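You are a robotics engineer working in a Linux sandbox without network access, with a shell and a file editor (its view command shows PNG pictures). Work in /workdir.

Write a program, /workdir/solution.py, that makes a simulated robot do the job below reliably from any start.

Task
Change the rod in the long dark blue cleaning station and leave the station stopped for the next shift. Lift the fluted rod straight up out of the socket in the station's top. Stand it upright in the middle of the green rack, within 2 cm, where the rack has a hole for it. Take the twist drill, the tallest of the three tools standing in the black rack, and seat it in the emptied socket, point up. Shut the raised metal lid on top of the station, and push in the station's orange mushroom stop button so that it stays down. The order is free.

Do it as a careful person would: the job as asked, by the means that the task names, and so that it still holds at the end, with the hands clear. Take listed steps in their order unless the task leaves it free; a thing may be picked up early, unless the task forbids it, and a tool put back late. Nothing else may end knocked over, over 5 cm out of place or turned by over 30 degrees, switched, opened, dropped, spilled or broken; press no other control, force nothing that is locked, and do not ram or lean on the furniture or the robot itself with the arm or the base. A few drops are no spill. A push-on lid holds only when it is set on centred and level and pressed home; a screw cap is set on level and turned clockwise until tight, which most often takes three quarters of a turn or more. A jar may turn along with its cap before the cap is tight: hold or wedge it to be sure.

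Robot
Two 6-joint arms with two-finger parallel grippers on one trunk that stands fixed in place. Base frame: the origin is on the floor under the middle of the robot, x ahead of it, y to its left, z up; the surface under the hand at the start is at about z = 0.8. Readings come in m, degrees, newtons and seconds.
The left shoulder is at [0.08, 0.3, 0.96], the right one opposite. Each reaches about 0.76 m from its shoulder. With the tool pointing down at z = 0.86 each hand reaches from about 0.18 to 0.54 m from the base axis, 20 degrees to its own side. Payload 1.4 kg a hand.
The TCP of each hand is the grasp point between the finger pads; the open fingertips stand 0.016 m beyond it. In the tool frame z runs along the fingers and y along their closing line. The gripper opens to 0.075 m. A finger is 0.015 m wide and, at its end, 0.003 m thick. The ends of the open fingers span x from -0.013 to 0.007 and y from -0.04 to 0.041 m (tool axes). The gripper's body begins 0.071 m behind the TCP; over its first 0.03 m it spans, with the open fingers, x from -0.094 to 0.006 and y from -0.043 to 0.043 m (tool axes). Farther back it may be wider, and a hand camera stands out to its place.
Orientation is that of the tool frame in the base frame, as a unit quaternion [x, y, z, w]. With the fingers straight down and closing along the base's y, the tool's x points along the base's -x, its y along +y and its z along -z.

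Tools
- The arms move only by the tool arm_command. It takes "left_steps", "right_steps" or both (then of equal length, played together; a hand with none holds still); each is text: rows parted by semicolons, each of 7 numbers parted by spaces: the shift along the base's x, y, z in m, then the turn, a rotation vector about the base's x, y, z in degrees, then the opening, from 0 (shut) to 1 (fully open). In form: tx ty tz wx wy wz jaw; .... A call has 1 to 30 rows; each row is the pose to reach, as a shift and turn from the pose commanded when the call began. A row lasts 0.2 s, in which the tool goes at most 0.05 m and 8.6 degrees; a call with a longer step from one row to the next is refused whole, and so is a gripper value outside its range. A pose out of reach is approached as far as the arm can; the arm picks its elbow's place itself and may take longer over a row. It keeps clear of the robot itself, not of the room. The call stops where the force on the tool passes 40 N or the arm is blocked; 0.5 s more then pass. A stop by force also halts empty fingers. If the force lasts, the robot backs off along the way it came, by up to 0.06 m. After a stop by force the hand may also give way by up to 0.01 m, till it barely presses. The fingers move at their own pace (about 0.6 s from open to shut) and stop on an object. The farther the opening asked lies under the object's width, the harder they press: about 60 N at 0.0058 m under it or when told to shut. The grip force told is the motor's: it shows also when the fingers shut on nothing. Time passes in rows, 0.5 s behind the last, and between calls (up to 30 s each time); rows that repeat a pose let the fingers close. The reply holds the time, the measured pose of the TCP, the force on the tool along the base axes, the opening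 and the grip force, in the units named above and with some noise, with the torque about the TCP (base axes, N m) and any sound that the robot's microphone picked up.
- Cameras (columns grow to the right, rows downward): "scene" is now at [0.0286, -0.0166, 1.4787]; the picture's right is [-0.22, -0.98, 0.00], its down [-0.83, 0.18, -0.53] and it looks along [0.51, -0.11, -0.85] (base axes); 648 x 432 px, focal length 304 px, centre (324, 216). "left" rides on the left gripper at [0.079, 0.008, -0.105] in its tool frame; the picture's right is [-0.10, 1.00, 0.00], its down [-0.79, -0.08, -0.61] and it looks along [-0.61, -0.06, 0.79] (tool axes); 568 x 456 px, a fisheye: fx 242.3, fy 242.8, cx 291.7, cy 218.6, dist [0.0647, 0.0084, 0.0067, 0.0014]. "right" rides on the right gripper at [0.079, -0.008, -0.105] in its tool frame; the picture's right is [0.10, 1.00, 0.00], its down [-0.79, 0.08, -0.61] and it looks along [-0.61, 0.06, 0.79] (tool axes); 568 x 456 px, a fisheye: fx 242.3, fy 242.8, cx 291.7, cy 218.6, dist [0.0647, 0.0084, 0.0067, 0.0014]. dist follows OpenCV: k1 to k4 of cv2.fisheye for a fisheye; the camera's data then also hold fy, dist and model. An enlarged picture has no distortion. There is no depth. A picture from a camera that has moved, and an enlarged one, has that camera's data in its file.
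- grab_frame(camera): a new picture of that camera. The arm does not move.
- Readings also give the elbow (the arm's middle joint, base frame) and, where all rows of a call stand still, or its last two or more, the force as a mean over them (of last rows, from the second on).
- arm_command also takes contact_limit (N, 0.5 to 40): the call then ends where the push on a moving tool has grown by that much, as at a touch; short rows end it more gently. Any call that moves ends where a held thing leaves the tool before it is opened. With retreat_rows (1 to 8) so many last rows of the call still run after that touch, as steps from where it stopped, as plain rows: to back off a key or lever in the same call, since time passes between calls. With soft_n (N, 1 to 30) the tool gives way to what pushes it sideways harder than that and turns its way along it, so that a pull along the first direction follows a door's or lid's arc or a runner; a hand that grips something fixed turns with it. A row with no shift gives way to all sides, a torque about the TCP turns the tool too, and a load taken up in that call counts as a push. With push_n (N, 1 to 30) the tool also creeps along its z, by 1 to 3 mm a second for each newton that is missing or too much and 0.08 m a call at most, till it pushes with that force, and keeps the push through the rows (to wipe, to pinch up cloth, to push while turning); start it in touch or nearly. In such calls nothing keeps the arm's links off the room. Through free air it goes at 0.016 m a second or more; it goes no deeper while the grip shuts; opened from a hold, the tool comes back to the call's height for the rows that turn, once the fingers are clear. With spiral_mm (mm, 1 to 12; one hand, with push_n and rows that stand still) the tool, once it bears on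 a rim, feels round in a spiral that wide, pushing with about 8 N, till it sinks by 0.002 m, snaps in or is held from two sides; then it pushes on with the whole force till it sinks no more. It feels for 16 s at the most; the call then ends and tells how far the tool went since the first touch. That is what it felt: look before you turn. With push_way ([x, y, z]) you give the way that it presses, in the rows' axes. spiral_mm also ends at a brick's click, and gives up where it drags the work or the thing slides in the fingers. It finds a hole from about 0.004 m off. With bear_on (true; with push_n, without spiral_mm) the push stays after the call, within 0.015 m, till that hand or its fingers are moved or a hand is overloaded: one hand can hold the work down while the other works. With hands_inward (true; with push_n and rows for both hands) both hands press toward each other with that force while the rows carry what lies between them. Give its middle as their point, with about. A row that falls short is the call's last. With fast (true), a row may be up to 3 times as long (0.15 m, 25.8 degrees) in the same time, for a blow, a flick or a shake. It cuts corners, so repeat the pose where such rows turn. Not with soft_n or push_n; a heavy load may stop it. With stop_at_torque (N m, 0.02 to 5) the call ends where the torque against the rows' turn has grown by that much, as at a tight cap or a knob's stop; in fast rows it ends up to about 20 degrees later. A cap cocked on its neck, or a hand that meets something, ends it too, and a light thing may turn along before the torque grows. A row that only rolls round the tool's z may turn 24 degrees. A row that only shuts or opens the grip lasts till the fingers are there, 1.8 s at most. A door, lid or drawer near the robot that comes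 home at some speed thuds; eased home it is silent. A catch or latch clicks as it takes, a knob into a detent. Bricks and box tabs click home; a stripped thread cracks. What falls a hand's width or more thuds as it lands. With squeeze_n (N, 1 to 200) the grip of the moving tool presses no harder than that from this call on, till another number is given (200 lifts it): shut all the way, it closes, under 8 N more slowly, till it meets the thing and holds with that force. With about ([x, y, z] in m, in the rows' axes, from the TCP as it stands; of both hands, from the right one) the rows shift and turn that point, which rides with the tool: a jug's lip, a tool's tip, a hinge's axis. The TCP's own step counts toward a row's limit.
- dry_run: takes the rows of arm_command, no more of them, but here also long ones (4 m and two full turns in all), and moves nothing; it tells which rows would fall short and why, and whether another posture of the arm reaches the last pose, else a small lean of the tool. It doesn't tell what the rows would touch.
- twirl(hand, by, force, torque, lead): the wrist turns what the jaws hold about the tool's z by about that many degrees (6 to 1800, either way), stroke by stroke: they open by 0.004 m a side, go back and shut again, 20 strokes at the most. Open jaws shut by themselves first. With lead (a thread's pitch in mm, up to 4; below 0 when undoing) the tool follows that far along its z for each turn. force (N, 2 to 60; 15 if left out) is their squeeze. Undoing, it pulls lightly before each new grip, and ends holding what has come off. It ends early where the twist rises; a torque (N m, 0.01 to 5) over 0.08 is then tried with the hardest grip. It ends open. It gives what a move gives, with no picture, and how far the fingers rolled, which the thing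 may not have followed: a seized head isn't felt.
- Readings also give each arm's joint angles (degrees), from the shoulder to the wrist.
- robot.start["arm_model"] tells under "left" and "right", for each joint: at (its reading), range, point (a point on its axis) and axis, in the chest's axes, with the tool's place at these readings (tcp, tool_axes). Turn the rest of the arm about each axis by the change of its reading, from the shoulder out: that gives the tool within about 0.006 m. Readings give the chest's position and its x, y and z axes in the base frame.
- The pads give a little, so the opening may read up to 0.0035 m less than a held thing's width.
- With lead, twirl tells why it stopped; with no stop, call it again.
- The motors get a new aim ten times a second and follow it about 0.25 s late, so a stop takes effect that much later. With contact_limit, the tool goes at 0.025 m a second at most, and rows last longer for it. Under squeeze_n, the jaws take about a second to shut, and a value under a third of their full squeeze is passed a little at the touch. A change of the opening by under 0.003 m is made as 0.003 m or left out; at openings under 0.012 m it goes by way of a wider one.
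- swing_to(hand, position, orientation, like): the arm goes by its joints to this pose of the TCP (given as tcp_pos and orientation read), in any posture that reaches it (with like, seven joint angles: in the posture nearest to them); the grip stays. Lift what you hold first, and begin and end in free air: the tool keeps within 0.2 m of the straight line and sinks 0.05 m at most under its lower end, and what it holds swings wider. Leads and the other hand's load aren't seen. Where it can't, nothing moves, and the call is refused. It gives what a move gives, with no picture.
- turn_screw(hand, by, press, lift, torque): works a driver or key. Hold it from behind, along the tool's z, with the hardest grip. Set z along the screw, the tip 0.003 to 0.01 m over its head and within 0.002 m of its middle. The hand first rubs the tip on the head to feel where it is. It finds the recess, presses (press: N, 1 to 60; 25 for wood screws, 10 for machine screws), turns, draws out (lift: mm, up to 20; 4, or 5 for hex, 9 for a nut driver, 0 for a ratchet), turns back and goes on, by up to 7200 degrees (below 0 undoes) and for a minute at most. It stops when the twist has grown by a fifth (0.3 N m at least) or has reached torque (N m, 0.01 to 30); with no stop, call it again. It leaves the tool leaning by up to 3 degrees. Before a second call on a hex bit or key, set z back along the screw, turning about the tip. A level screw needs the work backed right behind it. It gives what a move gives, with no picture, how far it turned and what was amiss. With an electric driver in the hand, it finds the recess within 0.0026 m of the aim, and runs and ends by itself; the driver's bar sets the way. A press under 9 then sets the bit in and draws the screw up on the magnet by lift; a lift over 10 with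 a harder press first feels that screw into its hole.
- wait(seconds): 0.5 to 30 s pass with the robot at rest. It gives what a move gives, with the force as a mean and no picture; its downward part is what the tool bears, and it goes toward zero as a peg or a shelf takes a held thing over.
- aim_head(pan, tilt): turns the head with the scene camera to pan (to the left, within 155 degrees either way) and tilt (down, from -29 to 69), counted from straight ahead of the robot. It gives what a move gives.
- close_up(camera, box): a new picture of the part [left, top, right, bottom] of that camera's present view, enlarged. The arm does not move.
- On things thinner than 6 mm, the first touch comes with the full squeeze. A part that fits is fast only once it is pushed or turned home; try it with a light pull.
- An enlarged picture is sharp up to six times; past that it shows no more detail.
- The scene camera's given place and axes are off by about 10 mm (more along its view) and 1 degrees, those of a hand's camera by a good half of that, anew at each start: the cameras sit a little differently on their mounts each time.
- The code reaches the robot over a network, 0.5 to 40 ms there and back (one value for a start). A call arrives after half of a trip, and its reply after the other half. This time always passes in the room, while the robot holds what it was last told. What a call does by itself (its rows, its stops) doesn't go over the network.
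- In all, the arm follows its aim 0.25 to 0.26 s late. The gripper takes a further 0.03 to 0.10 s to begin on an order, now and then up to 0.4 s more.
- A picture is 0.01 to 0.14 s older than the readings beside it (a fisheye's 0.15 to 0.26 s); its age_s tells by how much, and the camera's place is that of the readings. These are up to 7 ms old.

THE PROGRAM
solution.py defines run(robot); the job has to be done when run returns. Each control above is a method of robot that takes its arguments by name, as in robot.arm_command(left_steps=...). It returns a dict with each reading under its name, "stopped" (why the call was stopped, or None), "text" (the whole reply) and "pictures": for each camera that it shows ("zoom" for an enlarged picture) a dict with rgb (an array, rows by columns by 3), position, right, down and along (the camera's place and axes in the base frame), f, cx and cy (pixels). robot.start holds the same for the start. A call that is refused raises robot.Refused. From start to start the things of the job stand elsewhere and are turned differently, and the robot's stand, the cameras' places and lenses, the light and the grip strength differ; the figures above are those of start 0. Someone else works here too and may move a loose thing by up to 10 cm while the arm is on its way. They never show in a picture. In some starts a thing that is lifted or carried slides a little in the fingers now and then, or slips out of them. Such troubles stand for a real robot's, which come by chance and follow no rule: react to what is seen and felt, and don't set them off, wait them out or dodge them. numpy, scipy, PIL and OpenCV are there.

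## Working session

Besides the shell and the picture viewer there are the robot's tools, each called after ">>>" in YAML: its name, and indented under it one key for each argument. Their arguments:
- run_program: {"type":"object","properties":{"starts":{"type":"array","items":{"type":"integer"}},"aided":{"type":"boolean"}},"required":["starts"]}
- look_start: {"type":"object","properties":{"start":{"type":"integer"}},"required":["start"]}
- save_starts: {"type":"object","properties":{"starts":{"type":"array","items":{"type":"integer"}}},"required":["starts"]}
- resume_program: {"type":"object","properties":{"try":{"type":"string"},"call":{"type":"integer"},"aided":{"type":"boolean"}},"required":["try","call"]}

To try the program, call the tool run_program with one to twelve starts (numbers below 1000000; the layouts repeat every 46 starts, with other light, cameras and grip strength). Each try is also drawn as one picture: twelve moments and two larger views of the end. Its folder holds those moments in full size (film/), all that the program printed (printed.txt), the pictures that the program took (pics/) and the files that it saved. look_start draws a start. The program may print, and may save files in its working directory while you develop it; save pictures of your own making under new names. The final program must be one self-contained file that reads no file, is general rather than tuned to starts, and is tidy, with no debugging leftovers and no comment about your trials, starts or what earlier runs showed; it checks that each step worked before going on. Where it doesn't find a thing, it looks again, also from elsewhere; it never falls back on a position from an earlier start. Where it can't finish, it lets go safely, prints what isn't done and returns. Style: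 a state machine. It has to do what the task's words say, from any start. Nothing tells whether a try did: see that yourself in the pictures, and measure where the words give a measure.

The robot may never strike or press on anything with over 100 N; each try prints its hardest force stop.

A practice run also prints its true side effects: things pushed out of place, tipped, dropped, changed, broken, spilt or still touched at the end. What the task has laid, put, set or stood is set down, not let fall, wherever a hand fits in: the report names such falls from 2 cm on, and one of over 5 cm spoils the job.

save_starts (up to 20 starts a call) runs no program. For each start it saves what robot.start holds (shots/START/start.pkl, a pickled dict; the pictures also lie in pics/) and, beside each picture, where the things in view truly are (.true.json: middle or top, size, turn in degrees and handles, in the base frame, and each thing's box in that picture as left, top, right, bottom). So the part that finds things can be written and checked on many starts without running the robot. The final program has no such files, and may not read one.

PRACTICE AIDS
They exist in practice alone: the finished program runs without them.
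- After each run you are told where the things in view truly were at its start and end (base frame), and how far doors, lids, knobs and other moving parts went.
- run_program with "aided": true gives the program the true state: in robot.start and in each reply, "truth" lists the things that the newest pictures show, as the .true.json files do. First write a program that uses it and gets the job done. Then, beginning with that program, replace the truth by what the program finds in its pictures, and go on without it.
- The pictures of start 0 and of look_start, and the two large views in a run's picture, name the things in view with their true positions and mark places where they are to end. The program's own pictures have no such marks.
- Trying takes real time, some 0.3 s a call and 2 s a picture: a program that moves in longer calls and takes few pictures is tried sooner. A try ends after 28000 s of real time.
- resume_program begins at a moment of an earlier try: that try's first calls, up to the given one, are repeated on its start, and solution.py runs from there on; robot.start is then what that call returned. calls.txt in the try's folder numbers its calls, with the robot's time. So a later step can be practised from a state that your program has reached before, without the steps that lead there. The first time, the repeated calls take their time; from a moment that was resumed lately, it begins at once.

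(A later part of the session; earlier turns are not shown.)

```bash
cd /workdir; sed -n 136,232p src/p2_vision.py
```

```text
    return np.nonzero((strength == ndimage.maximum_filter1d(strength, 9))
                      & (strength > 1.2) & (earlier < np.maximum(1.2, strength / 4)))


class Silhouette:
    """The outline of a mirroring rod that stands near a frame's z axis, on the plane there that faces the camera."""

    def __init__(self, views, frame, low, high):
        self.eye = frame.local(views[0].camera.origin)
        self.aside = unit(np.cross(UP, self.eye))
        self.cell = max(0.5 * np.linalg.norm(self.eye) / views[0].focal[0], 0.00005)
        count = int(0.012 / self.cell)
        self.across, self.along = np.arange(-count, count + 1) * self.cell, np.arange(low, high, self.cell)
        plane = self.along[:, None, None] * UP + self.across[:, None] * self.aside
        self.pictures = np.array([view.sample(view.project(frame(plane))) for view in views])
        self.flanks = []
        for way in (1, -1):
            rows, columns = first_edges(self.pictures[:, :, ::way][:, :, :count * 9 // 10], count // 10)
            votes = ndimage.gaussian_filter1d(np.bincount(columns, minlength=count).astype(float), 2)
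            straight = np.abs(columns - votes.argmax()) <= 4
            self.flanks.append((self.along[rows[straight]], way * self.across[columns[straight]]))

    def shares(self, low, high):
        """How much of each flank is seen between two heights."""
        return np.array([np.sum((along > low) & (along < high)) for along, _ in self.flanks]) * self.cell / (high - low)

    def sides(self, low, high):
        return np.array([across[(along > low) & (along < high)].mean() for along, across in self.flanks])

    def stands(self):
        """Whether a rod runs through the whole picture."""
        ends = self.along[[0, -1]]
        print('DBG stands', self.shares(*ends), [np.round(1000 * np.median(f[1]), 1) for f in self.flanks if len(f[1])])
        return self.shares(*ends).min() > 0.25 and abs(np.ptp(self.sides(*ends)) - 2 * ROD_RADIUS) < 0.0012

    def foot(self):
        """The middle of the rod's lower end, or None if it is not made out. The rod's width tells its distance."""
        if self.shares(*self.along[[0, -1]]).min() < 0.08:
            return None
        distance, radius = np.hypot(*self.eye[:2]), ROD_RADIUS - ROD_CHAMFER
        offsets = self.across - self.sides(*self.along[[0, -1]]).mean()
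        inner = np.abs(offsets) < 0.8 * radius
        columns, rows = first_edges(self.pictures.swapaxes(1, 2)[:, inner], 1)
        slope = self.eye[2] / distance
        votes = self.along[rows] + slope * np.sqrt(radius ** 2 - offsets[inner][columns] ** 2)
        ends = np.arange(self.along[0] + 0.003, self.along[-1] - 0.008, self.cell)
        arc = np.sum(np.abs(votes - ends[:, None]) < 3 * self.cell, 1) / inner.sum()
        begins = [np.mean(self.shares(end + 0.0007, end + 0.0037) - self.shares(end - 0.003, end)) for end in ends]
        best = np.argmax(ndimage.gaussian_filter1d(arc, 1.5) + begins)
        end = ends[best]
        print('DBG foot', round(arc[best], 2), round(begins[best], 2), self.shares(end, end + 0.008))
        if min(arc[best], begins[best]) < 0.3 or self.shares(end, end + 0.008).min() < 0.15:
            return None
        sides = self.sides(end, end + 0.008)
        lowest = sides.mean() * self.aside + (end - slope * radius) * UP
        nearest = self.eye + (2 * ROD_RADIUS / np.ptp(sides) - radius / distance) * (lowest - self.eye)
        return nearest - radius * np.cross(self.aside, UP)


def dark_spots(view, frame, half):
    """Hole-sized dark spots on a frame's plane: local places and the colour round each."""
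    cell = 0.001
    colour, seen, local = overhead(view, frame, half, cell)
    shade = np.log(colour.max(-1) + 6)
    across, down = np.mgrid[-12:13, -12:13] * cell
    radius, angle = np.hypot(across, down) / (BORE + CHAMFER), np.arctan2(down, across)
    ring = (radius > 1.3) & (radius < 1.8)
    around = np.sort([mean_under(shade, ring & (np.cos(angle - k * np.pi / 4) > 0.9)) for k in range(8)], 0)
    score = (around[0] + around[1]) / 2 - mean_under(shade, radius < 0.62)
    found = tuple(peaks(score * ndimage.binary_erosion(seen, iterations=8), 15, 0.18)[:80].T)
    return local[found], mean_under(colour, ring)[found]


def greenness(colour):
    return (colour[..., 1] - np.maximum(colour[..., 0], colour[..., 2])) / (colour[..., 1] + 10)


def match_grid(spots, columns, rows, slack):
    """The best grid of holes among the spots: which spots, and their cells counted from the middle."""
    best = (0.0, [], [])
    flat = spots[:, :2]
    terms = np.c_[flat, np.ones(len(flat))]
    last = np.array([columns - 1, rows - 1])
    for corner in flat:
        steps = flat - corner
        near = steps[np.abs(np.log(np.linalg.norm(steps, axis=1) / PITCH + 1e-9)) < slack]
        for a, b in itertools.permutations(near, 2):
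            if (a[0] * b[1] - a[1] * b[0]) < np.cos(1.2 * slack) * np.linalg.norm(a) * np.linalg.norm(b):
                continue
            cells = steps @ np.linalg.inv([a, b])
            for tolerance in (0.2, 0.25, 0.2):
                whole = np.round(cells)
                hit = (np.linalg.norm(cells - whole, axis=1) < tolerance) & (np.abs(whole).max(1) <= 3)
                cells = terms @ np.linalg.lstsq(terms[hit], whole[hit], rcond=None)[0]
            worth = hit * (1 - 2 * np.linalg.norm(cells - whole, axis=1))
            for start in itertools.product(range(1 - columns, 1), range(1 - rows, 1)):
                index = whole - start
```

```bash
cd /workdir; cat src/p3_arm.py src/p4_plan.py
```

```text
class Rig:
    """The robot with its latest readings, what it has heard, and its head camera."""

    def __init__(self, robot):
        self.robot = robot
        self.readings = dict(robot.start)
        self.sounds = []

    def call(self, name, **arguments):
        try:
            reply = getattr(self.robot, name)(**arguments)
        except self.robot.Refused as refusal:
            raise Trouble(f'{name} was refused: {refusal}') from refusal
        self.readings.update(reply)
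        self.sounds += [line for line in reply['text'].splitlines() if line.startswith('heard')]
        return reply

    def heard(self, sound):
        return any(sound in line for line in self.sounds)

    def picture(self, camera, box=None):
        if box is None:
            return View(self.call('grab_frame', camera=camera)['pictures'][camera])
        return View(self.call('close_up', camera=camera, box=box)['pictures']['zoom'])

    def head(self, pan, tilt):
        self.call('aim_head', pan=float(pan), tilt=float(tilt))
        return self.picture('scene')


class Arm:
    """One arm with its camera. Poses are true ones, as far as the camera has told the errors of the readings."""

    def __init__(self, rig, name):
        self.rig, self.name = rig, name
        self.side = 1 if name == 'left' else -1
        self.signs = np.array([-self.side, 1, 1, 1, -self.side, -self.side])
        self.bias = np.zeros(6)
        self.mount = np.zeros(3)
        self.evidence = []
        self.aim = self.read()
        self.way = np.zeros(6)
        self.load, self.bearer = 0.0, np.zeros(3)
        self.opening = FULL_OPENING
        self.lens = View(rig.robot.start['pictures'][name]).carried(self.tool().inverse())

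    def read(self):
        """The motors' angles, sharpened by the finer reading of the TCP."""
        told = np.array(self.rig.readings[self.name + '_joint angles'])[[0, 1, 3, 4, 5, 6]]
        q = np.radians(told - [0, 0, 0, 0, 90, 0]) * self.signs
        tcp = chain(self.side, q)[0].origin
        shifts = jacobian(self.side, q, tcp)[:3]
        miss = self.rig.readings[self.name + '_tcp_pos'] - tcp
        return q + shifts.T @ np.linalg.solve(shifts @ shifts.T + 0.01 * np.eye(3), miss)

    def joints(self):
        return self.read() + self.bias

    def tool(self, q=None):
        return chain(self.side, self.joints() if q is None else q)[0]

    def width(self):
        return self.rig.readings[self.name + '_grip_width']

    def look(self, points=None, least=95):
        """A picture from the hand, enlarged round the points if there are any."""
        tool = self.tool() * Frame(self.mount)
        box = None if points is None else self.lens.carried(tool).box(points, least)
        return self.rig.picture(self.name, box).carried(tool * self.tool(self.read()).inverse())

    def would_see(self, tool, points):
        lens = self.lens.carried(tool * Frame(self.mount))
        return lens.shows(lens.project(points)).all()

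    def find_camera(self):
        """Looks at the open fingertips against the ceiling, to tell where the camera really sits."""
        shades = []
        for swivel, wrist in ((40, -15), (40, -27), (30, -5), (50, -35), (20, -20), (45, -8)):
            self.swing(np.radians([swivel * self.side, -20, 100, wrist, 0, 0]))
            tool = self.tool()
            view = self.look(tool(FINGERTIPS * [1, 1.7, 1]))
            bright = cv2.GaussianBlur(view.rgb.max(-1), (0, 0), 0.7)
            shades.append(bright / np.percentile(bright[:len(bright) // 2], 25))
            if len(shades) < 2:
                continue
            tips = find_fingertips(np.maximum(*shades[-2:]), view.project(tool(FINGERTIPS.mean(0)))[0])
            if tips is not None:
                fit = least_squares(lambda shift: (view.project(tool(FINGERTIPS - shift)) - tips).ravel(), np.zeros(3))
                if np.abs(fit.fun).max() < 4 and np.linalg.norm(fit.x) < 0.045:
                    self.mount = fit.x
                    return
        raise Trouble(f'the {self.name} fingertips were not made out')

    def learn(self, frame, height):
        """Works a level thing of known height, just seen, into the joints' errors; gives its frame anew."""
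        seen = self.tool().inverse() * frame
        moves = jacobian(self.side, self.joints(), frame.origin)[[4, 3, 2]] * [[1], [-1], [1]]
        misses = np.r_[-frame.up[:2], height - frame.origin[2]] + moves @ self.bias
        self.evidence.append(np.c_[moves, misses] / [[0.008], [0.008], [0.002]])
        rows = np.vstack(self.evidence + [np.c_[np.diag(1 / np.radians([1, 1, 1, 2, 2, 2])), np.zeros(6)]])
        self.bias = np.linalg.lstsq(rows[:, :6], rows[:, 6], rcond=None)[0]
        seen = self.tool() * seen
        return Frame(seen.origin, align(frame.up, seen.up) @ frame.axes)

    def play(self, aims):
        """Sends these motor aims as rows, split where a step is too long. Tells why it stopped, if it did."""
        rows, aims = [], [np.clip(aim, JOINT_LOW, JOINT_HIGH) for aim in aims]
        for last, aim in zip([self.aim] + aims, aims):
            for parts in itertools.count(1):
                steps = [last + (aim - last) * k / parts for k in range(parts + 1)]
                hops = [self.tool(a).inverse() * self.tool(b) for a, b in zip(steps, steps[1:])]
                if all(np.linalg.norm(h.origin) < 0.045 and np.linalg.norm(rotvec(h.axes)) < 0.14 for h in hops):
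                    break
            rows += steps[1:]
        for first in range(0, len(rows), 30):
            start, batch = self.tool(self.aim), rows[first:first + 30]
            table = [[*(tool.origin - start.origin), *np.degrees(rotvec(tool.axes @ start.axes.T)),
                      self.opening / FULL_OPENING] for tool in map(self.tool, batch)]
            text = '; '.join(' '.join(f'{value:.6f}' for value in row) for row in table)
            stopped = self.rig.call('arm_command', **{self.name + '_steps': text})['stopped']
            if stopped:
                self.aim, self.way, self.load = self.read(), np.zeros(6), 0.0
                return stopped
            self.aim = batch[-1]
        return None

    def move(self, aims):
        stopped = self.play(aims + aims[-1:])
        if stopped:
            raise Trouble(f'the {self.name} arm was stopped: {stopped}')

    def friction(self, q):
        return FRICTION + FRICTION_BY_REACH * np.linalg.norm((self.tool(q).origin - SHOULDER * [1, self.side, 1])[:2])

    def lead(self, q):
        """How far the motors' aim must lie ahead of the joints, for their friction and for the load."""
        give = jacobian(self.side, q, self.tool(q)(self.bearer))[2] / STIFFNESS
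        return self.way * self.friction(q) + self.load * give

    def follow(self, path, afresh=False):
        """Takes the joints along a path.

        What the motors now lag beyond their lead is kept up on short moves, and dropped if the move starts afresh.
        """
        at, aims = self.joints(), []
        lag = 0 if afresh else np.clip(self.aim - self.read() - self.lead(at), -0.035, 0.035)
        for q in path:
            moving = np.abs(q - at) > 0.001
            self.way = np.where(moving, np.sign(q - at), self.way)
            at = np.where(moving, q, at)
            aims.append(at - self.bias + lag + self.lead(at))
        self.move(aims)

    def bear(self, load, bearer=np.zeros(3), rows=3):
        """Makes a point of the tool bear so many newtons, or press down if under zero. Tells of a stop."""
        before = self.lead(self.joints())
        self.load, self.bearer = load, bearer
        change = self.lead(self.joints()) - before
        return self.play([self.aim + change * k / rows for k in range(1, rows + 1)])

    def dip(self):
        """The turn of the shoulder joint that lowers the TCP by one unit."""
        return np.eye(6)[1] / -jacobian(self.side, self.joints(), self.tool().origin)[2, 1]

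    def lower(self, depth, sway=0.0):
        """Goes on down from a fine position by the shoulder joint alone; then the wrist sways so far to each side."""
        steps = [(0.5, 0), (1, 0)] + [(1, side) for side in (0.5, 1, 0.3, -0.4, -1, -0.4, 0) if sway]
        self.move([self.aim + self.dip() * depth * part + np.eye(6)[4] * sway * side for part, side in steps])

    def approach(self, aim):
        """Draws back from a motor aim and comes down to it, so that friction and play act alike each time."""
        q, dip = self.joints(), self.dip()
        back = -APPROACH * RUN_UP
        back = back + dip * (jacobian(self.side, q, self.tool().origin)[2] @ back)
        slack, above = 2 * APPROACH * self.friction(q), aim - 0.01 * dip
        self.way = APPROACH
        self.move([above - slack * (dip != 0), above + back - slack, above + back - slack, above, (above + aim) / 2, aim])

    def steer(self, held, goal, gain=1.0):
        """Brings a held frame nearer to the goal's place and, as far as the arm allows, its up to the goal's."""
        q = self.joints()
        foot = self.tool() * held
        weights = np.array([1, 1, 1, 0.03, 0.03])
        miss = np.r_[goal.origin - foot.origin, np.cross(foot.up, goal.up)[:2]] * weights
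        moves = jacobian(self.side, q, foot.origin)[:5] * weights[:, None]
        effort = np.diag([0.02, 0.02, 0.02, 0.015, 0.015, 0.03])
        change = lsq_linear(np.vstack([moves, effort]), np.r_[gain * miss, np.zeros(6)], method='bvls',
                            bounds=(JOINT_LOW - self.aim, JOINT_HIGH - self.aim)).x
        self.approach(self.aim + change + (APPROACH - self.way) * self.friction(q))

    def leeway(self, tool):
        """Degrees left to a joint's limit at a pose, or the like measure of what is left to the arm's full stretch."""
        q, spare = solve(self.side, tool)
        left = np.r_[np.delete(q - self.bias - JOINT_LOW, 2), JOINT_HIGH - q + self.bias]
        return min(np.degrees(left.min()), 600 * spare)

    def reach(self, tool):
        if self.leeway(tool) < -6:
            raise Trouble(f'the {self.name} arm cannot reach {np.round(tool.origin, 3)}')
        return np.clip(solve(self.side, tool)[0], JOINT_LOW + self.bias, JOINT_HIGH + self.bias)

    def drawn_in(self, tool):
        """A pose brought so much nearer to the shoulder as the arm's length asks."""
        for _ in range(2):
            short = max(0.002 - solve(self.side, tool)[1], 0)
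            tool = tool.shifted(-short * level(bearing(self.side, tool.origin)))
        return tool

    def lifted(self, rise):
        return self.drawn_in(self.tool().shifted(rise * UP))

    def line(self, goal, step=0.02):
        """Moves the tool along a straight line."""
        start = self.tool()
        hop = start.inverse() * goal
        change = np.r_[hop.origin, rotvec(hop.axes)]
        count = int(max(np.linalg.norm(change[:3]) / step, np.linalg.norm(change[3:]) / 0.09)) + 1
        self.follow([self.reach(start.moved(change * k / count)) for k in range(1, count + 1)])

    def arrive(self, goal, step=0.02):
        """Moves along a straight line, and makes up for what the soft joints fall short."""
        for _ in range(3):
            self.line(goal, step)
            if np.linalg.norm(self.tool().origin - goal.origin) < 0.005:
                break

    def swing(self, *goals):
        """Moves all joints evenly to each set of angles in turn, easing in and out."""
        path = []
        for start, goal in zip((self.joints(),) + goals, goals):
            count = int(np.abs(goal - start).max() / 0.07) + 2
            path += [start + (goal - start) * (1 - np.cos(np.pi * k / count)) / 2 for k in range(1, count + 1)]
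        self.follow(path, afresh=True)

    def grip(self, opening):
        self.opening = opening
        self.play([self.aim] * 5)

    def anchor(self, q):
        """Swings to these motor angles by the robot's own planner, which makes the aim known exactly."""
        tool = self.tool(q)
        told = np.degrees(q * self.signs) + [0, 0, 0, 0, 90, 0]
        self.rig.call('swing_to', hand=self.name, position=tool.origin.tolist(),
                      orientation=Rotation.from_matrix(tool.axes).as_quat().tolist(),
                      like=np.insert(told, 2, 0.0).tolist())
        self.aim, self.way = q.copy(), np.zeros(6)
ROD_WEIGHT = 1.0
GAINS = (1.0, 1.0, 0.7, 0.5, 0.5, 0.5, 0.5)
SLIDES = (0.0, 0.011, 0.022, 0.033, -0.011)
SWAY = np.radians(1.0)
TIP = FINGERTIPS.mean(0)

# Balls (x, y, z, radius in the tool frame) that cover the camera, its stalk, the gripper and the fingers.
HAND_BALLS = np.array([[0.085, 0, -0.113, 0.015], [0.06, 0, -0.11, 0.012], [0.035, 0, -0.11, 0.012],
                       *([-0.005, y, -0.085, 0.02] for y in (-0.045, -0.015, 0.015, 0.045)),
                       *([-0.005, y, -0.045, 0.014] for y in (-0.025, 0.025)),
                       *([-0.002, y, z, 0.009] for y in (-0.015, 0.015) for z in (-0.018, 0.007)),
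                       [-0.03, 0, -0.13, 0.04], [-0.044, 0, -0.19, 0.04]])


def pinch(pitch, ahead, height):
    """The frame of a rod's foot in the tool frame, when fingers of this pitch hold it so high and ahead of the TCP."""
    axes = facing(0, pitch).T
    return Frame(ahead * UP - height * axes[:, 2], axes)


def grasp(length, pitch, ahead):
    """The pinch for working at holes: so far below the rod's top as leaves the camera room over the bench."""
    hang = -pinch(pitch, ahead, 0.0).local(HAND_BALLS[0, :3])[2]
    return pinch(pitch, ahead, np.clip(hang + 0.0255, 0.06, length - 0.012))


def lying(foot, tip):
    """The frame of a rod that lies or leans: at its foot, with z along it and x downward."""
    along = unit(tip - foot)
    aside = unit(np.cross(UP, along))
    return Frame(foot, np.array([np.cross(aside, along), aside, along]).T)


def shallow(pitch):
    """How far ahead of the TCP the fingers meet a rod that lies on what their tips touch."""
    return TIP[2] + (0.007 * abs(np.sin(np.radians(pitch))) - ROD_RADIUS) / np.cos(np.radians(pitch))


def ease(arm, tool, blocks, opening):
    """How easily an arm holds a pose with the fingertips on the ground: under zero where it gets tight."""
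    room = arm.leeway(tool) - 2
    if room < -6:
        return room
    fingers = np.array([[0, y * (opening + 0.004), z, 0.006] for y in (-0.5, 0.5) for z in (-0.02, -0.005, 0.01)])
    return min(room, 10, 1000 * clearance(tool, blocks, HAND_BALLS[HAND_BALLS[:, 2] < -0.03]),
               1000 * clearance(tool.shifted(0.026 * UP), blocks, fingers))


def headed(frame, heading):
    """The frame with the same place and up, and its x along a heading."""
    return Frame(frame.origin, align(UP, frame.up) @ spin(2, np.radians(heading)))


def folded(swivel):
    return np.r_[swivel, np.radians([-20, 115, 50, 0, 0])]


def raised(q, degrees):
    """Joint angles with the hand lifted."""
    return np.clip(q + np.radians([0, -0.3, -1, 0.8, 0, 0]) * degrees, JOINT_LOW + 0.08, JOINT_HIGH - 0.08)


def block(frame, low, high):
    return frame, np.array(low), np.array(high)


def clearance(tool, blocks, balls=HAND_BALLS):
    """The least distance from the balls on the tool to the blocks."""
    centres = tool(balls[:, :3])
    gaps = [np.linalg.norm(np.maximum(np.maximum(low - frame.local(centres), frame.local(centres) - high), 0), axis=1)
            for frame, low, high in blocks]
    return (np.min(gaps, 0) - balls[:, 3]).min()


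@dataclasses.dataclass
class Hole:
    """One hole of a rack, or the socket."""

    holder: object
    index: int

    def mouth(self, heading=0.0):
        frame = self.holder.frame
        return headed(Frame(frame(self.holder.holes[self.index]), frame.axes), heading)

    def pose(self, held, heading, height, back=0.0):
        """The tool's pose with a held rod's foot at a height over the mouth."""
        return self.mouth(heading) * Frame([-back, 0, height]) * held.inverse()

    def hover(self, arm, held, heading, height, lowest=None):
        """The tool's pose over the hole, drawn back as far as the arm's length asks.

        Given a lowest height, it also goes back and down till the camera has the hole in view.
        """
        rim = self.mouth()(circle(8) * self.holder.rim)
        for back in np.arange(0, 0.06, 0.003):
            tool = self.pose(held, heading, height if lowest is None else max(height - 0.6 * back, lowest), back)
            if solve(arm.side, tool)[1] > 0.003 and (lowest is None or arm.would_see(tool, rim)):
                break
        return tool

    def best_heading(self, arm, held, blocks):
        """The best heading for working a rod at this hole, after its score: under zero where it gets tight."""
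        best = (-np.inf, 0.0)
        others = [self.holder.frame(self.holder.holes[index]) for index in self.holder.tools if index != self.index]
        for heading in bearing(arm.side, self.mouth().origin) + np.arange(-125, 126, 2.5):
            tools = [self.pose(held, heading, height) for height in (0.006, -self.holder.depth)]
            room = min(arm.leeway(tool) for tool in tools) - 2
            if room < -12:
                best = max(best, (room, heading))
                continue
            tools.append(self.hover(arm, held, heading, 0.022, 0.012))
            gap = min(clearance(tool, blocks) for tool in tools)
            score = min(room, 1000 * gap, 10) + min(gap, 0.04) * 50 - abs(solve(arm.side, tools[0])[0][4])
            for ahead, beside, _ in map(self.mouth(heading).local, others):
                score -= max(0.0, 1 - abs(beside) / 0.022) * (8 if ahead < 0 else 3)
            best = max(best, (score, heading))
        return best


@dataclasses.dataclass
class Piece:
    """A rod that has to go from its home into another hole. Its hole is the one where it was last worked at."""

    name: str
    length: float
    home: Hole = None
    goal: Hole = None
    hole: Hole = None


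@dataclasses.dataclass
class Fetch:
    """A way to pick up a lying rod. It is final if the rod can go into its hole in this grasp."""

    score: float
    arm: Arm
    tool: Frame
    held: Frame
    opening: float
    final: bool
```

```bash
cd /workdir; sed -n 1,360p src/p5_job.py
```

```text
class Job:
    """The state machine. Each state is a method that checks its own work and gives the next state."""

    def __init__(self, robot):
        self.rig = Rig(robot)
        self.arms = [Arm(self.rig, 'left'), Arm(self.rig, 'right')]
        self.worker = None
        self.green, self.black, self.socket = Rack('green rack', 3, True), Rack('black rack', 4, False), Socket()
        self.button = None
        self.rod, self.drill = Piece('rod', 0.1), Piece('drill', 0.089)
        self.piece, self.held = None, None
        self.before, self.guesses = None, []
        self.agenda = [self.begin, self.survey, self.press_button, self.inspect, self.shut_lid,
                       self.choose_rod, self.choose_drill, self.finish]
        self.done, self.failures, self.steps = set(), collections.Counter(), 0

    # ---- getting about ----

    def nearer(self, point):
        return self.arms[int(point[1] < 0)]

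    def blocks(self, but=None):
        """What the hands must keep clear of, but for the tool in one hole."""
        found = [block(Frame([0, 0, 0]), [0, -2, 0], [2, 2, TABLE + 0.016]),
                 block(Frame([0, 0, 0]), [-1, -0.45, 0], [0.17, 0.45, 0.89]),
                 block(self.button, [-0.025, -0.05, 0], [0.15, 0.05, CAP_HEIGHT])]
        if 'lid' not in self.done:
            found.append(block(self.socket.frame, [-0.02, -0.07, 0], [0.065, -0.02, 0.145]))
        for holder in (self.green, self.black, self.socket):
            found.append(block(holder.frame, [*holder.low, -0.1], [*holder.high, 0]))
            found += [block(Hole(holder, index).mouth(), [-ROD_RADIUS, -ROD_RADIUS, 0], [ROD_RADIUS, ROD_RADIUS, height])
                      for index, height in holder.tools.items()
                      if Hole(holder, index) != but]
        return found

    def ground(self, point):
        """The height of the surface under a point."""
        for holder in (self.socket, self.green, self.black):
            local = holder.frame.local(point)[:2]
            if (holder.low < local).all() and (local < holder.high).all():
                return holder.frame(np.r_[local, 0])[2]
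        return (self.green.frame.origin[2] + self.black.frame.origin[2]) / 2 + TABLE - RACK_TOP

    def balls(self, arm):
        """The balls that cover a hand and what it holds."""
        if not self.held or arm is not self.worker:
            return HAND_BALLS
        return np.vstack([HAND_BALLS, np.c_[self.held(np.linspace(0, self.piece.length * UP, 6)), np.full(6, 0.008)]])

    def travel(self, arm, goal):
        """Takes an arm to these joint angles over the things on the bench, by the shortest way that is clear."""
        start, blocks, balls = arm.joints(), self.blocks(), self.balls(arm)
        if abs(start[0]) > 1.3 and start[1] < -0.3:
            arm.swing(folded(goal[0]))
            start = arm.joints()

        def gap(stops):
            return min(clearance(arm.tool(a + (b - a) * part), blocks, balls)
                       for a, b in zip([start] + stops, stops) for part in np.linspace(0, 1, 16))

        enough = min(0.035, *(clearance(arm.tool(q), blocks, balls) - 0.002 for q in (start, goal)))
        ways = [[goal]] + [[raised(start, by), raised(goal, by), goal] for by in (12, 25)]
        arm.swing(*max(ways, key=lambda stops: min(gap(stops), enough)))

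    def park(self, arm):
        if abs(arm.joints()[0]) < 1.3:
            self.travel(arm, folded(arm.joints()[0]))
        arm.swing(folded(1.4 * arm.side))

    def view_from(self, arm, point, stands):
        """Goes to the first stand (heading, pitch, way back, height) that the arm reaches with ease."""
        for heading, pitch, back, height in stands:
            tool = Frame(point - back * level(heading) + height * UP, facing(heading, pitch))
            if arm.leeway(tool) > 4:
                return self.travel(arm, arm.reach(tool))
        raise Trouble(f'the {arm.name} hand cannot get a view of {np.round(point, 2)}')

    def withdraw(self):
        """Lifts each hand that is near something straight off it."""
        for arm in self.arms:
            for _ in range(8):
                if not self.button or clearance(arm.tool(), self.blocks(), self.balls(arm)) > 0.025:
                    break
                with contextlib.suppress(Trouble):
                    arm.line(arm.lifted(0.015), step=0.004)

    # ---- looking ----

    def search(self, rack):
        """Finds a rack with the head, sweeping the bench."""
        for tilt_by, x in ((0, 0.36), (6, 0.45), (-6, 0.28)):
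            for y in sorted((0.0, 0.3, -0.3, 0.6, -0.6), key=lambda y: abs(y - rack.frame.origin[1])):
                near = Frame([x, y, RACK_TOP], rack.frame.axes)
                view = self.rig.head(np.degrees(np.arctan2(y, x)), min(62 - 25 * abs(y) + tilt_by, 68))
                view = self.rig.picture('scene', view.box(near(circle(16) * 0.24), 120))
                frame = rack.find(view, near, 0.26, 0.15, FROM_HEAD)
                if frame:
                    view = self.rig.picture('scene', self.rig.picture('scene').box(frame(rack.holes * 2.4), 110))
                    frame = rack.refine(view, frame, (0.004, 0.004, 0.01), FROM_HEAD)
                if frame:
                    rack.frame, rack.overview = frame, (view, frame)
                    return
        raise Trouble(f'the {rack.name} was not found')

    def sight_rack(self, rack):
        """Looks at a rack from above with the hand's camera. Gives the picture and the rack's frame in it."""
        arm = self.worker
        for attempt, back in enumerate((0.03, 0.1, 0.03, 0.06)):
            if attempt == 2:
                self.park(arm)
                self.search(rack)
            middle = rack.frame.origin
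            heading = bearing(arm.side, middle) + (0, 20, -20)[self.failures.total() % 3]
            self.view_from(arm, middle, [(heading, pitch, back + more, 0.145 + back / 2) for pitch, more in (
                (62, 0.01), (70, 0), (80, 0), (90, 0), (52, 0.05), (44, 0.09), (36, 0.15))])
            frame = rack.find(arm.look(), rack.frame, 0.19, 0.4, LOOSE)
            if frame:
                view = arm.look(frame(rack.holes * 1.5) + np.array([0, 0.08])[:, None, None] * UP)
                frame = rack.refine(view, frame, (0.003, 0.003, 0.006), LOOSE, whole=True)
            if frame:
                print('DBG sighted', rack.name, np.round(1000 * (frame.origin - rack.frame.origin)))
                rack.frame = frame
                return view, frame
        raise Trouble(f'the {rack.name} is not where it was seen')

    def sight_station(self, arm, near, finder, size):
        """Finds the socket's ring or the button's disc with the hand's camera."""
        heading = bearing(arm.side, near.origin)
        for aside, height in ((0.035, 0.14), (-0.035, 0.12), (0.0, 0.16)):
            self.view_from(arm, near.origin + arm.side * aside * level(heading + 90),
                           [(heading, pitch, back, height) for back in (0.11, 0.14, 0.17) for pitch in (35, 28)])
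            frame = finder(arm.look(near(circle(8) * 0.1)), near, 0.08, LOOSE)
            frame = frame and finder(arm.look(frame(circle(8) * size)), frame, 0.01, LOOSE)
            if frame:
                return frame
        raise Trouble('a part of the station is not where it was expected')

    def scan(self):
        """Looks at the whole bench with the head, with both arms out of the way."""
        for arm in self.arms:
            self.park(arm)
        middle = Frame([0.59, self.socket.frame.origin[1] - 0.1, TABLE]) if self.before is None else self.before.frame
        wide = self.rig.head(np.degrees(np.arctan2(middle.origin[1], 0.55)), 52)
        corners = np.array([[x, y, 0] for x in (-0.21, 0.21) for y in (-0.19, 0.19)])
        tiles = [wide.box(middle(corners + [x, y, 0]), 100) for x in (-0.2, 0.2) for y in (-0.36, 0, 0.36)]
        return Scan([self.rig.picture('scene', box) for box in tiles], middle, (0.4, 0.54))

    def sight(self, holder):
        if holder is self.socket:
            holder.frame = self.sight_station(self.worker, holder.frame, holder.find, 0.03)
        else:
            self.sight_rack(holder)

    def track(self, holder, must=True):
        """Follows the socket or a rack from close by. Gives the picture, or None if it was not made out."""
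        near = holder.frame
        around = near(holder.holes[:, None] + circle(8) * 0.022)
        view = self.worker.look(np.vstack([*around, near(0.02 * UP)]))
        for reach in ((0.004, 0.007, 0.003), (0.014, 0.012, 0.012), (0.028, 0.02, 0.028))[:2 + must]:
            frame = holder.refine(view, near, reach, TIGHT if holder is self.socket else LOOSE)
            if frame:
                holder.frame = frame
                return view
        if must:
            raise Trouble(f'the {holder.name} was lost from view')
        return None

    # ---- handling rods ----

    def holding(self):
        return 0.005 < self.worker.width() < 0.013

    def check_hold(self):
        if not self.holding():
            raise Trouble('the fingers hold nothing')

    def plan_grasp(self, hole):
        """The heading and the grasp for the piece in a hole, such that it can be set into its goal as well."""
        arm, piece, blocks, plans = self.worker, self.piece, self.blocks(hole), []
        for pitch, ahead in itertools.product(np.arange(25, 12, -2.5), (0.0, 0.005)):
            held = grasp(piece.length, pitch, ahead)
            (here, heading), (there, _) = (h.best_heading(arm, held, blocks) for h in (hole, piece.goal))
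            plans.append((min(here, there, 8) + 0.1 * pitch - 300 * ahead, heading, held))
        _, heading, held = max(plans, key=lambda plan: plan[0])
        print('DBG plan', np.round([p[0] for p in plans], 1), round(heading - bearing(arm.side, hole.mouth().origin)))
        return heading, held

    def take(self, hole):
        """Lifts the piece straight out of a hole."""
        arm, depth = self.worker, hole.holder.depth
        heading, held = self.plan_grasp(hole)
        arm.grip(hole.holder.opening)
        self.travel(arm, arm.reach(hole.hover(arm, held, heading, 0.055)))
        over = max(0.016, self.piece.length - depth + 0.018 - held.local(np.zeros(3))[2])
        arm.arrive(hole.hover(arm, held, heading, over, over - 0.014))
        self.track(hole.holder)
        arm.line(hole.pose(held, heading, 0.0), step=0.008)
        arm.steer(held, hole.mouth(heading) * Frame(-0.008 * UP))
        self.track(hole.holder, must=False)
        bottom = hole.mouth(heading) * Frame(-depth * UP)
        for gain in GAINS:
            arm.steer(held, bottom, gain)
            foot = bottom.inverse() * arm.tool() * held
            print('DBG pick', np.round(1000 * foot.origin, 1), np.round(np.degrees(foot.up[:2]), 1))
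            if np.abs(foot.origin / [0.0025, 0.002, 0.003]).max() < 1 and np.abs(foot.up[:2]).max() < 0.035:
                break
        arm.grip(0.0)
        if not self.holding():
            arm.grip(hole.holder.opening)
            raise Trouble(f'the fingers missed the {self.piece.name}')
        found = arm.tool().inverse() * bottom
        self.held = Frame(found.origin * [1, 0, 1], align(held.up, unit(found.up * [1, 0, 1])) @ held.axes)
        print('DBG held', arm.width(), np.round(1000 * found.origin, 1), np.round(found.up, 3))
        hole.holder.tools.pop(hole.index, None)
        arm.bear(ROD_WEIGHT)
        for _ in range(6):
            height = self.foot(hole, heading).origin[2]
            print('DBG lift', np.round(1000 * self.foot(hole, heading).origin, 1))
            if height > 0.003:
                break
            arm.line(arm.tool().shifted(min(0.008 - height, 0.012) * hole.mouth().up), step=0.004)
        arm.line(hole.hover(arm, self.held, heading, 0.06))
        self.check_hold()

    def foot(self, hole, heading):
        """The frame of the held rod's foot, as seen from a hole's mouth."""
        return hole.mouth(heading).inverse() * self.worker.tool() * self.held

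    def look_at_foot(self, slides):
        """A close picture of where the held rod's foot may be, with the camera's place in the tool frame."""
        arm = self.worker
        view = arm.look((arm.tool() * self.held)(np.outer([-max(slides) - 0.012, 0.018 - min(slides)], UP)))
        return view.carried(arm.tool().inverse())

    def measure_held(self, views, slides, swing):
        """Tells how the rod now sits in the fingers, trying how far it may have slid. Its foot may have swung so far."""
        for slide in slides:
            place = Silhouette(views, self.held, -slide - 0.011, -slide + 0.016).foot()
            print('DBG slid', slide, place if place is None else np.round(1000 * place, 1))
            if place is not None and np.linalg.norm(place[:2]) < swing:
                up = unit(self.held.local(np.zeros(3))[2] * UP - place)
                self.held = self.held * Frame(place, align(UP, up))
                return True
        return False

    def come_over(self, hole):
        """Brings the held rod over a hole and measures how it has slid in the fingers. Gives the heading."""
        arm = self.worker
        for measured in range(3):
            planned = self.held
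            score, heading = hole.best_heading(arm, planned, self.blocks())
            print('DBG put', round(score, 1), round(heading - bearing(arm.side, hole.mouth().origin)))
            if measured and score < -8:
                raise Trouble(f'the {hole.holder.name} is out of reach with this grasp')
            self.travel(arm, arm.reach(hole.hover(arm, planned, heading, 0.065) * Frame([0, 0.014, 0])))
            views = [self.look_at_foot(SLIDES)]
            for height, aside in ((0.055, -0.014), (0.045, 0.0)):
                arm.line(hole.hover(arm, planned, heading, height) * Frame([0, aside, 0]), step=0.012)
                views.append(self.look_at_foot(SLIDES))
            self.measure_held(views, SLIDES, 0.03)
            arm.arrive(hole.hover(arm, self.held, heading, 0.022, 0.012), step=0.01)
            self.check_hold()
            self.track(hole.holder)
            if (self.measure_held([self.look_at_foot(SLIDES)], SLIDES, 0.008)
                    and self.held.up @ planned.up > np.cos(0.07) and score > -8):
                break
            arm.line(arm.lifted(0.03))
        return heading

    def find_mouth(self, hole, heading, aim):
        """Steers the held rod's foot to just over a place in a hole's mouth and lowers it. Tells whether it went in."""
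        arm = self.worker
        for step, gain in enumerate(GAINS):
            mouth = hole.mouth(heading)
            descent = jacobian(arm.side, arm.joints(), mouth.origin)[:3] @ arm.dip() @ mouth.axes
            arm.steer(self.held, mouth * Frame(aim - (0.005 if step else 0.009) * descent), gain)
            self.check_hold()
            self.track(hole.holder)
            if not step:
                self.measure_held([self.look_at_foot(SLIDES[:2])], SLIDES[:2], 0.006)
            foot = self.foot(hole, heading)
            height = foot.origin[2]
            off = foot.origin + max(height, 0) * descent - aim
            print('DBG seek', np.round(1000 * off[:2], 1), np.round(1000 * height, 1), np.round(np.degrees(foot.up[:2]), 1))
            if height < -0.0025 or (np.linalg.norm(off[:2]) < 0.001 and height < 0.01 and np.abs(foot.up[:2]).max() < 0.05):
                break
        above = arm.aim
        for push in (0.0035, 0.004, 0.006, 0.007):
            arm.lower(np.clip(height, 0, 0.012) + push, SWAY * (height < 0.0005))
            self.track(hole.holder, must=False)
            before, (*off, height) = height, self.foot(hole, heading).origin
            print('DBG down', np.round(1000 * self.foot(hole, heading).origin, 1))
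            if height < -0.003:
                return True
            if np.linalg.norm(off) > 0.0028 or height > max(before - 0.001, 0.003):
                break
        arm.approach(above)
        return False

    def sink(self, hole, heading):
        """Takes the rod's foot down to the bottom of the hole that it is in."""
        arm, stalls, before = self.worker, 0, np.inf
        arm.lower(np.clip(self.foot(hole, heading).origin[2] + 0.009, 0, 0.005))
        while True:
            left = hole.holder.depth + self.foot(hole, heading).origin[2]
            stalls, before = stalls + (left > before - 0.0015), left
            print('DBG seat', np.round(1000 * self.foot(hole, heading).origin, 1))
            if left < 0.002 or stalls > 1:
                break
            arm.line(arm.tool().shifted(-min(left, 0.005) * hole.mouth().up), step=0.004)
        arm.bear(-2.0)
        left = hole.holder.depth + self.foot(hole, heading).origin[2]
        print('DBG pushed', np.round(1000 * self.foot(hole, heading).origin, 1))
        arm.bear(0.0)
        if left > 0.009:
            raise Trouble(f'the {self.piece.name} does not go down in the {hole.holder.name}')

    def put(self, hole):
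        """Sets the held piece down to the bottom of a hole, lets go and lifts the hand off it."""
        arm = self.worker
        arm.bear(ROD_WEIGHT, rows=1)
        heading = self.come_over(hole)
        if not any(self.find_mouth(hole, heading, np.array([beyond, 0, 0]) / 1000) for beyond in (0, 0, -1, 0, 1, -1)):
            raise Trouble(f'the hole of the {hole.holder.name} was not found')
        self.sink(hole, heading)
        arm.grip(hole.holder.opening)
        held, self.held = self.held, None
        hole.holder.tools[hole.index] = self.piece.length - hole.holder.depth
        arm.swing(arm.reach(arm.lifted(0.02)))
        arm.line(hole.hover(arm, held, heading, 0.055))

    def stands_in(self, hole):
        mouth = hole.mouth()
        view = self.worker.look(mouth([[0, 0, 0], [0, 0, 0.02]]))
        return Silhouette([view], mouth, 0.003, 0.016).stands()

    # ---- picking up a rod that has fallen ----

    def head_error(self):
        """The shift from where the head sees the racks to where the working hand sees them."""
        return np.mean([rack.frame.origin - rack.overview[1].origin for rack in (self.green, self.black)], 0)

    def ways_to_lie(self, eye, rays):
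        """The ends of the piece for each way in which it could lie or lean with them on two rays, the likeliest first."""
        ways = []
        for floor, rise in itertools.product([self.ground(point) for point in (
                np.zeros(3), self.green.frame.origin, self.black.frame.origin, self.socket.frame.origin)],
                np.arange(-6, 7) * 0.012):
            heights = floor + ROD_RADIUS + np.maximum([rise, -rise], 0)
            ends = eye + rays * ((heights - eye[2]) / rays[:, 2])[:, None]
            middle, length = ends.mean(0), np.linalg.norm(ends[1] - ends[0])
            rests = ends[heights.argmin()] if rise else middle
            doubt = abs(length - self.piece.length - 0.003) + 0.006 * (rise != 0)
            if abs(self.ground(rests) - floor) < 0.003 and self.ground(middle) < middle[2] + 0.004:
                ways.append((doubt, middle + (ends - middle) * self.piece.length / length))
        ways.sort(key=lambda way: way[0])
        return [way for way in ways if way[0] < ways[0][0] + 0.014][:6]

    def plan_fetch(self, ends, arms):
        """The best way to pick up the piece that lies from foot to tip."""
```

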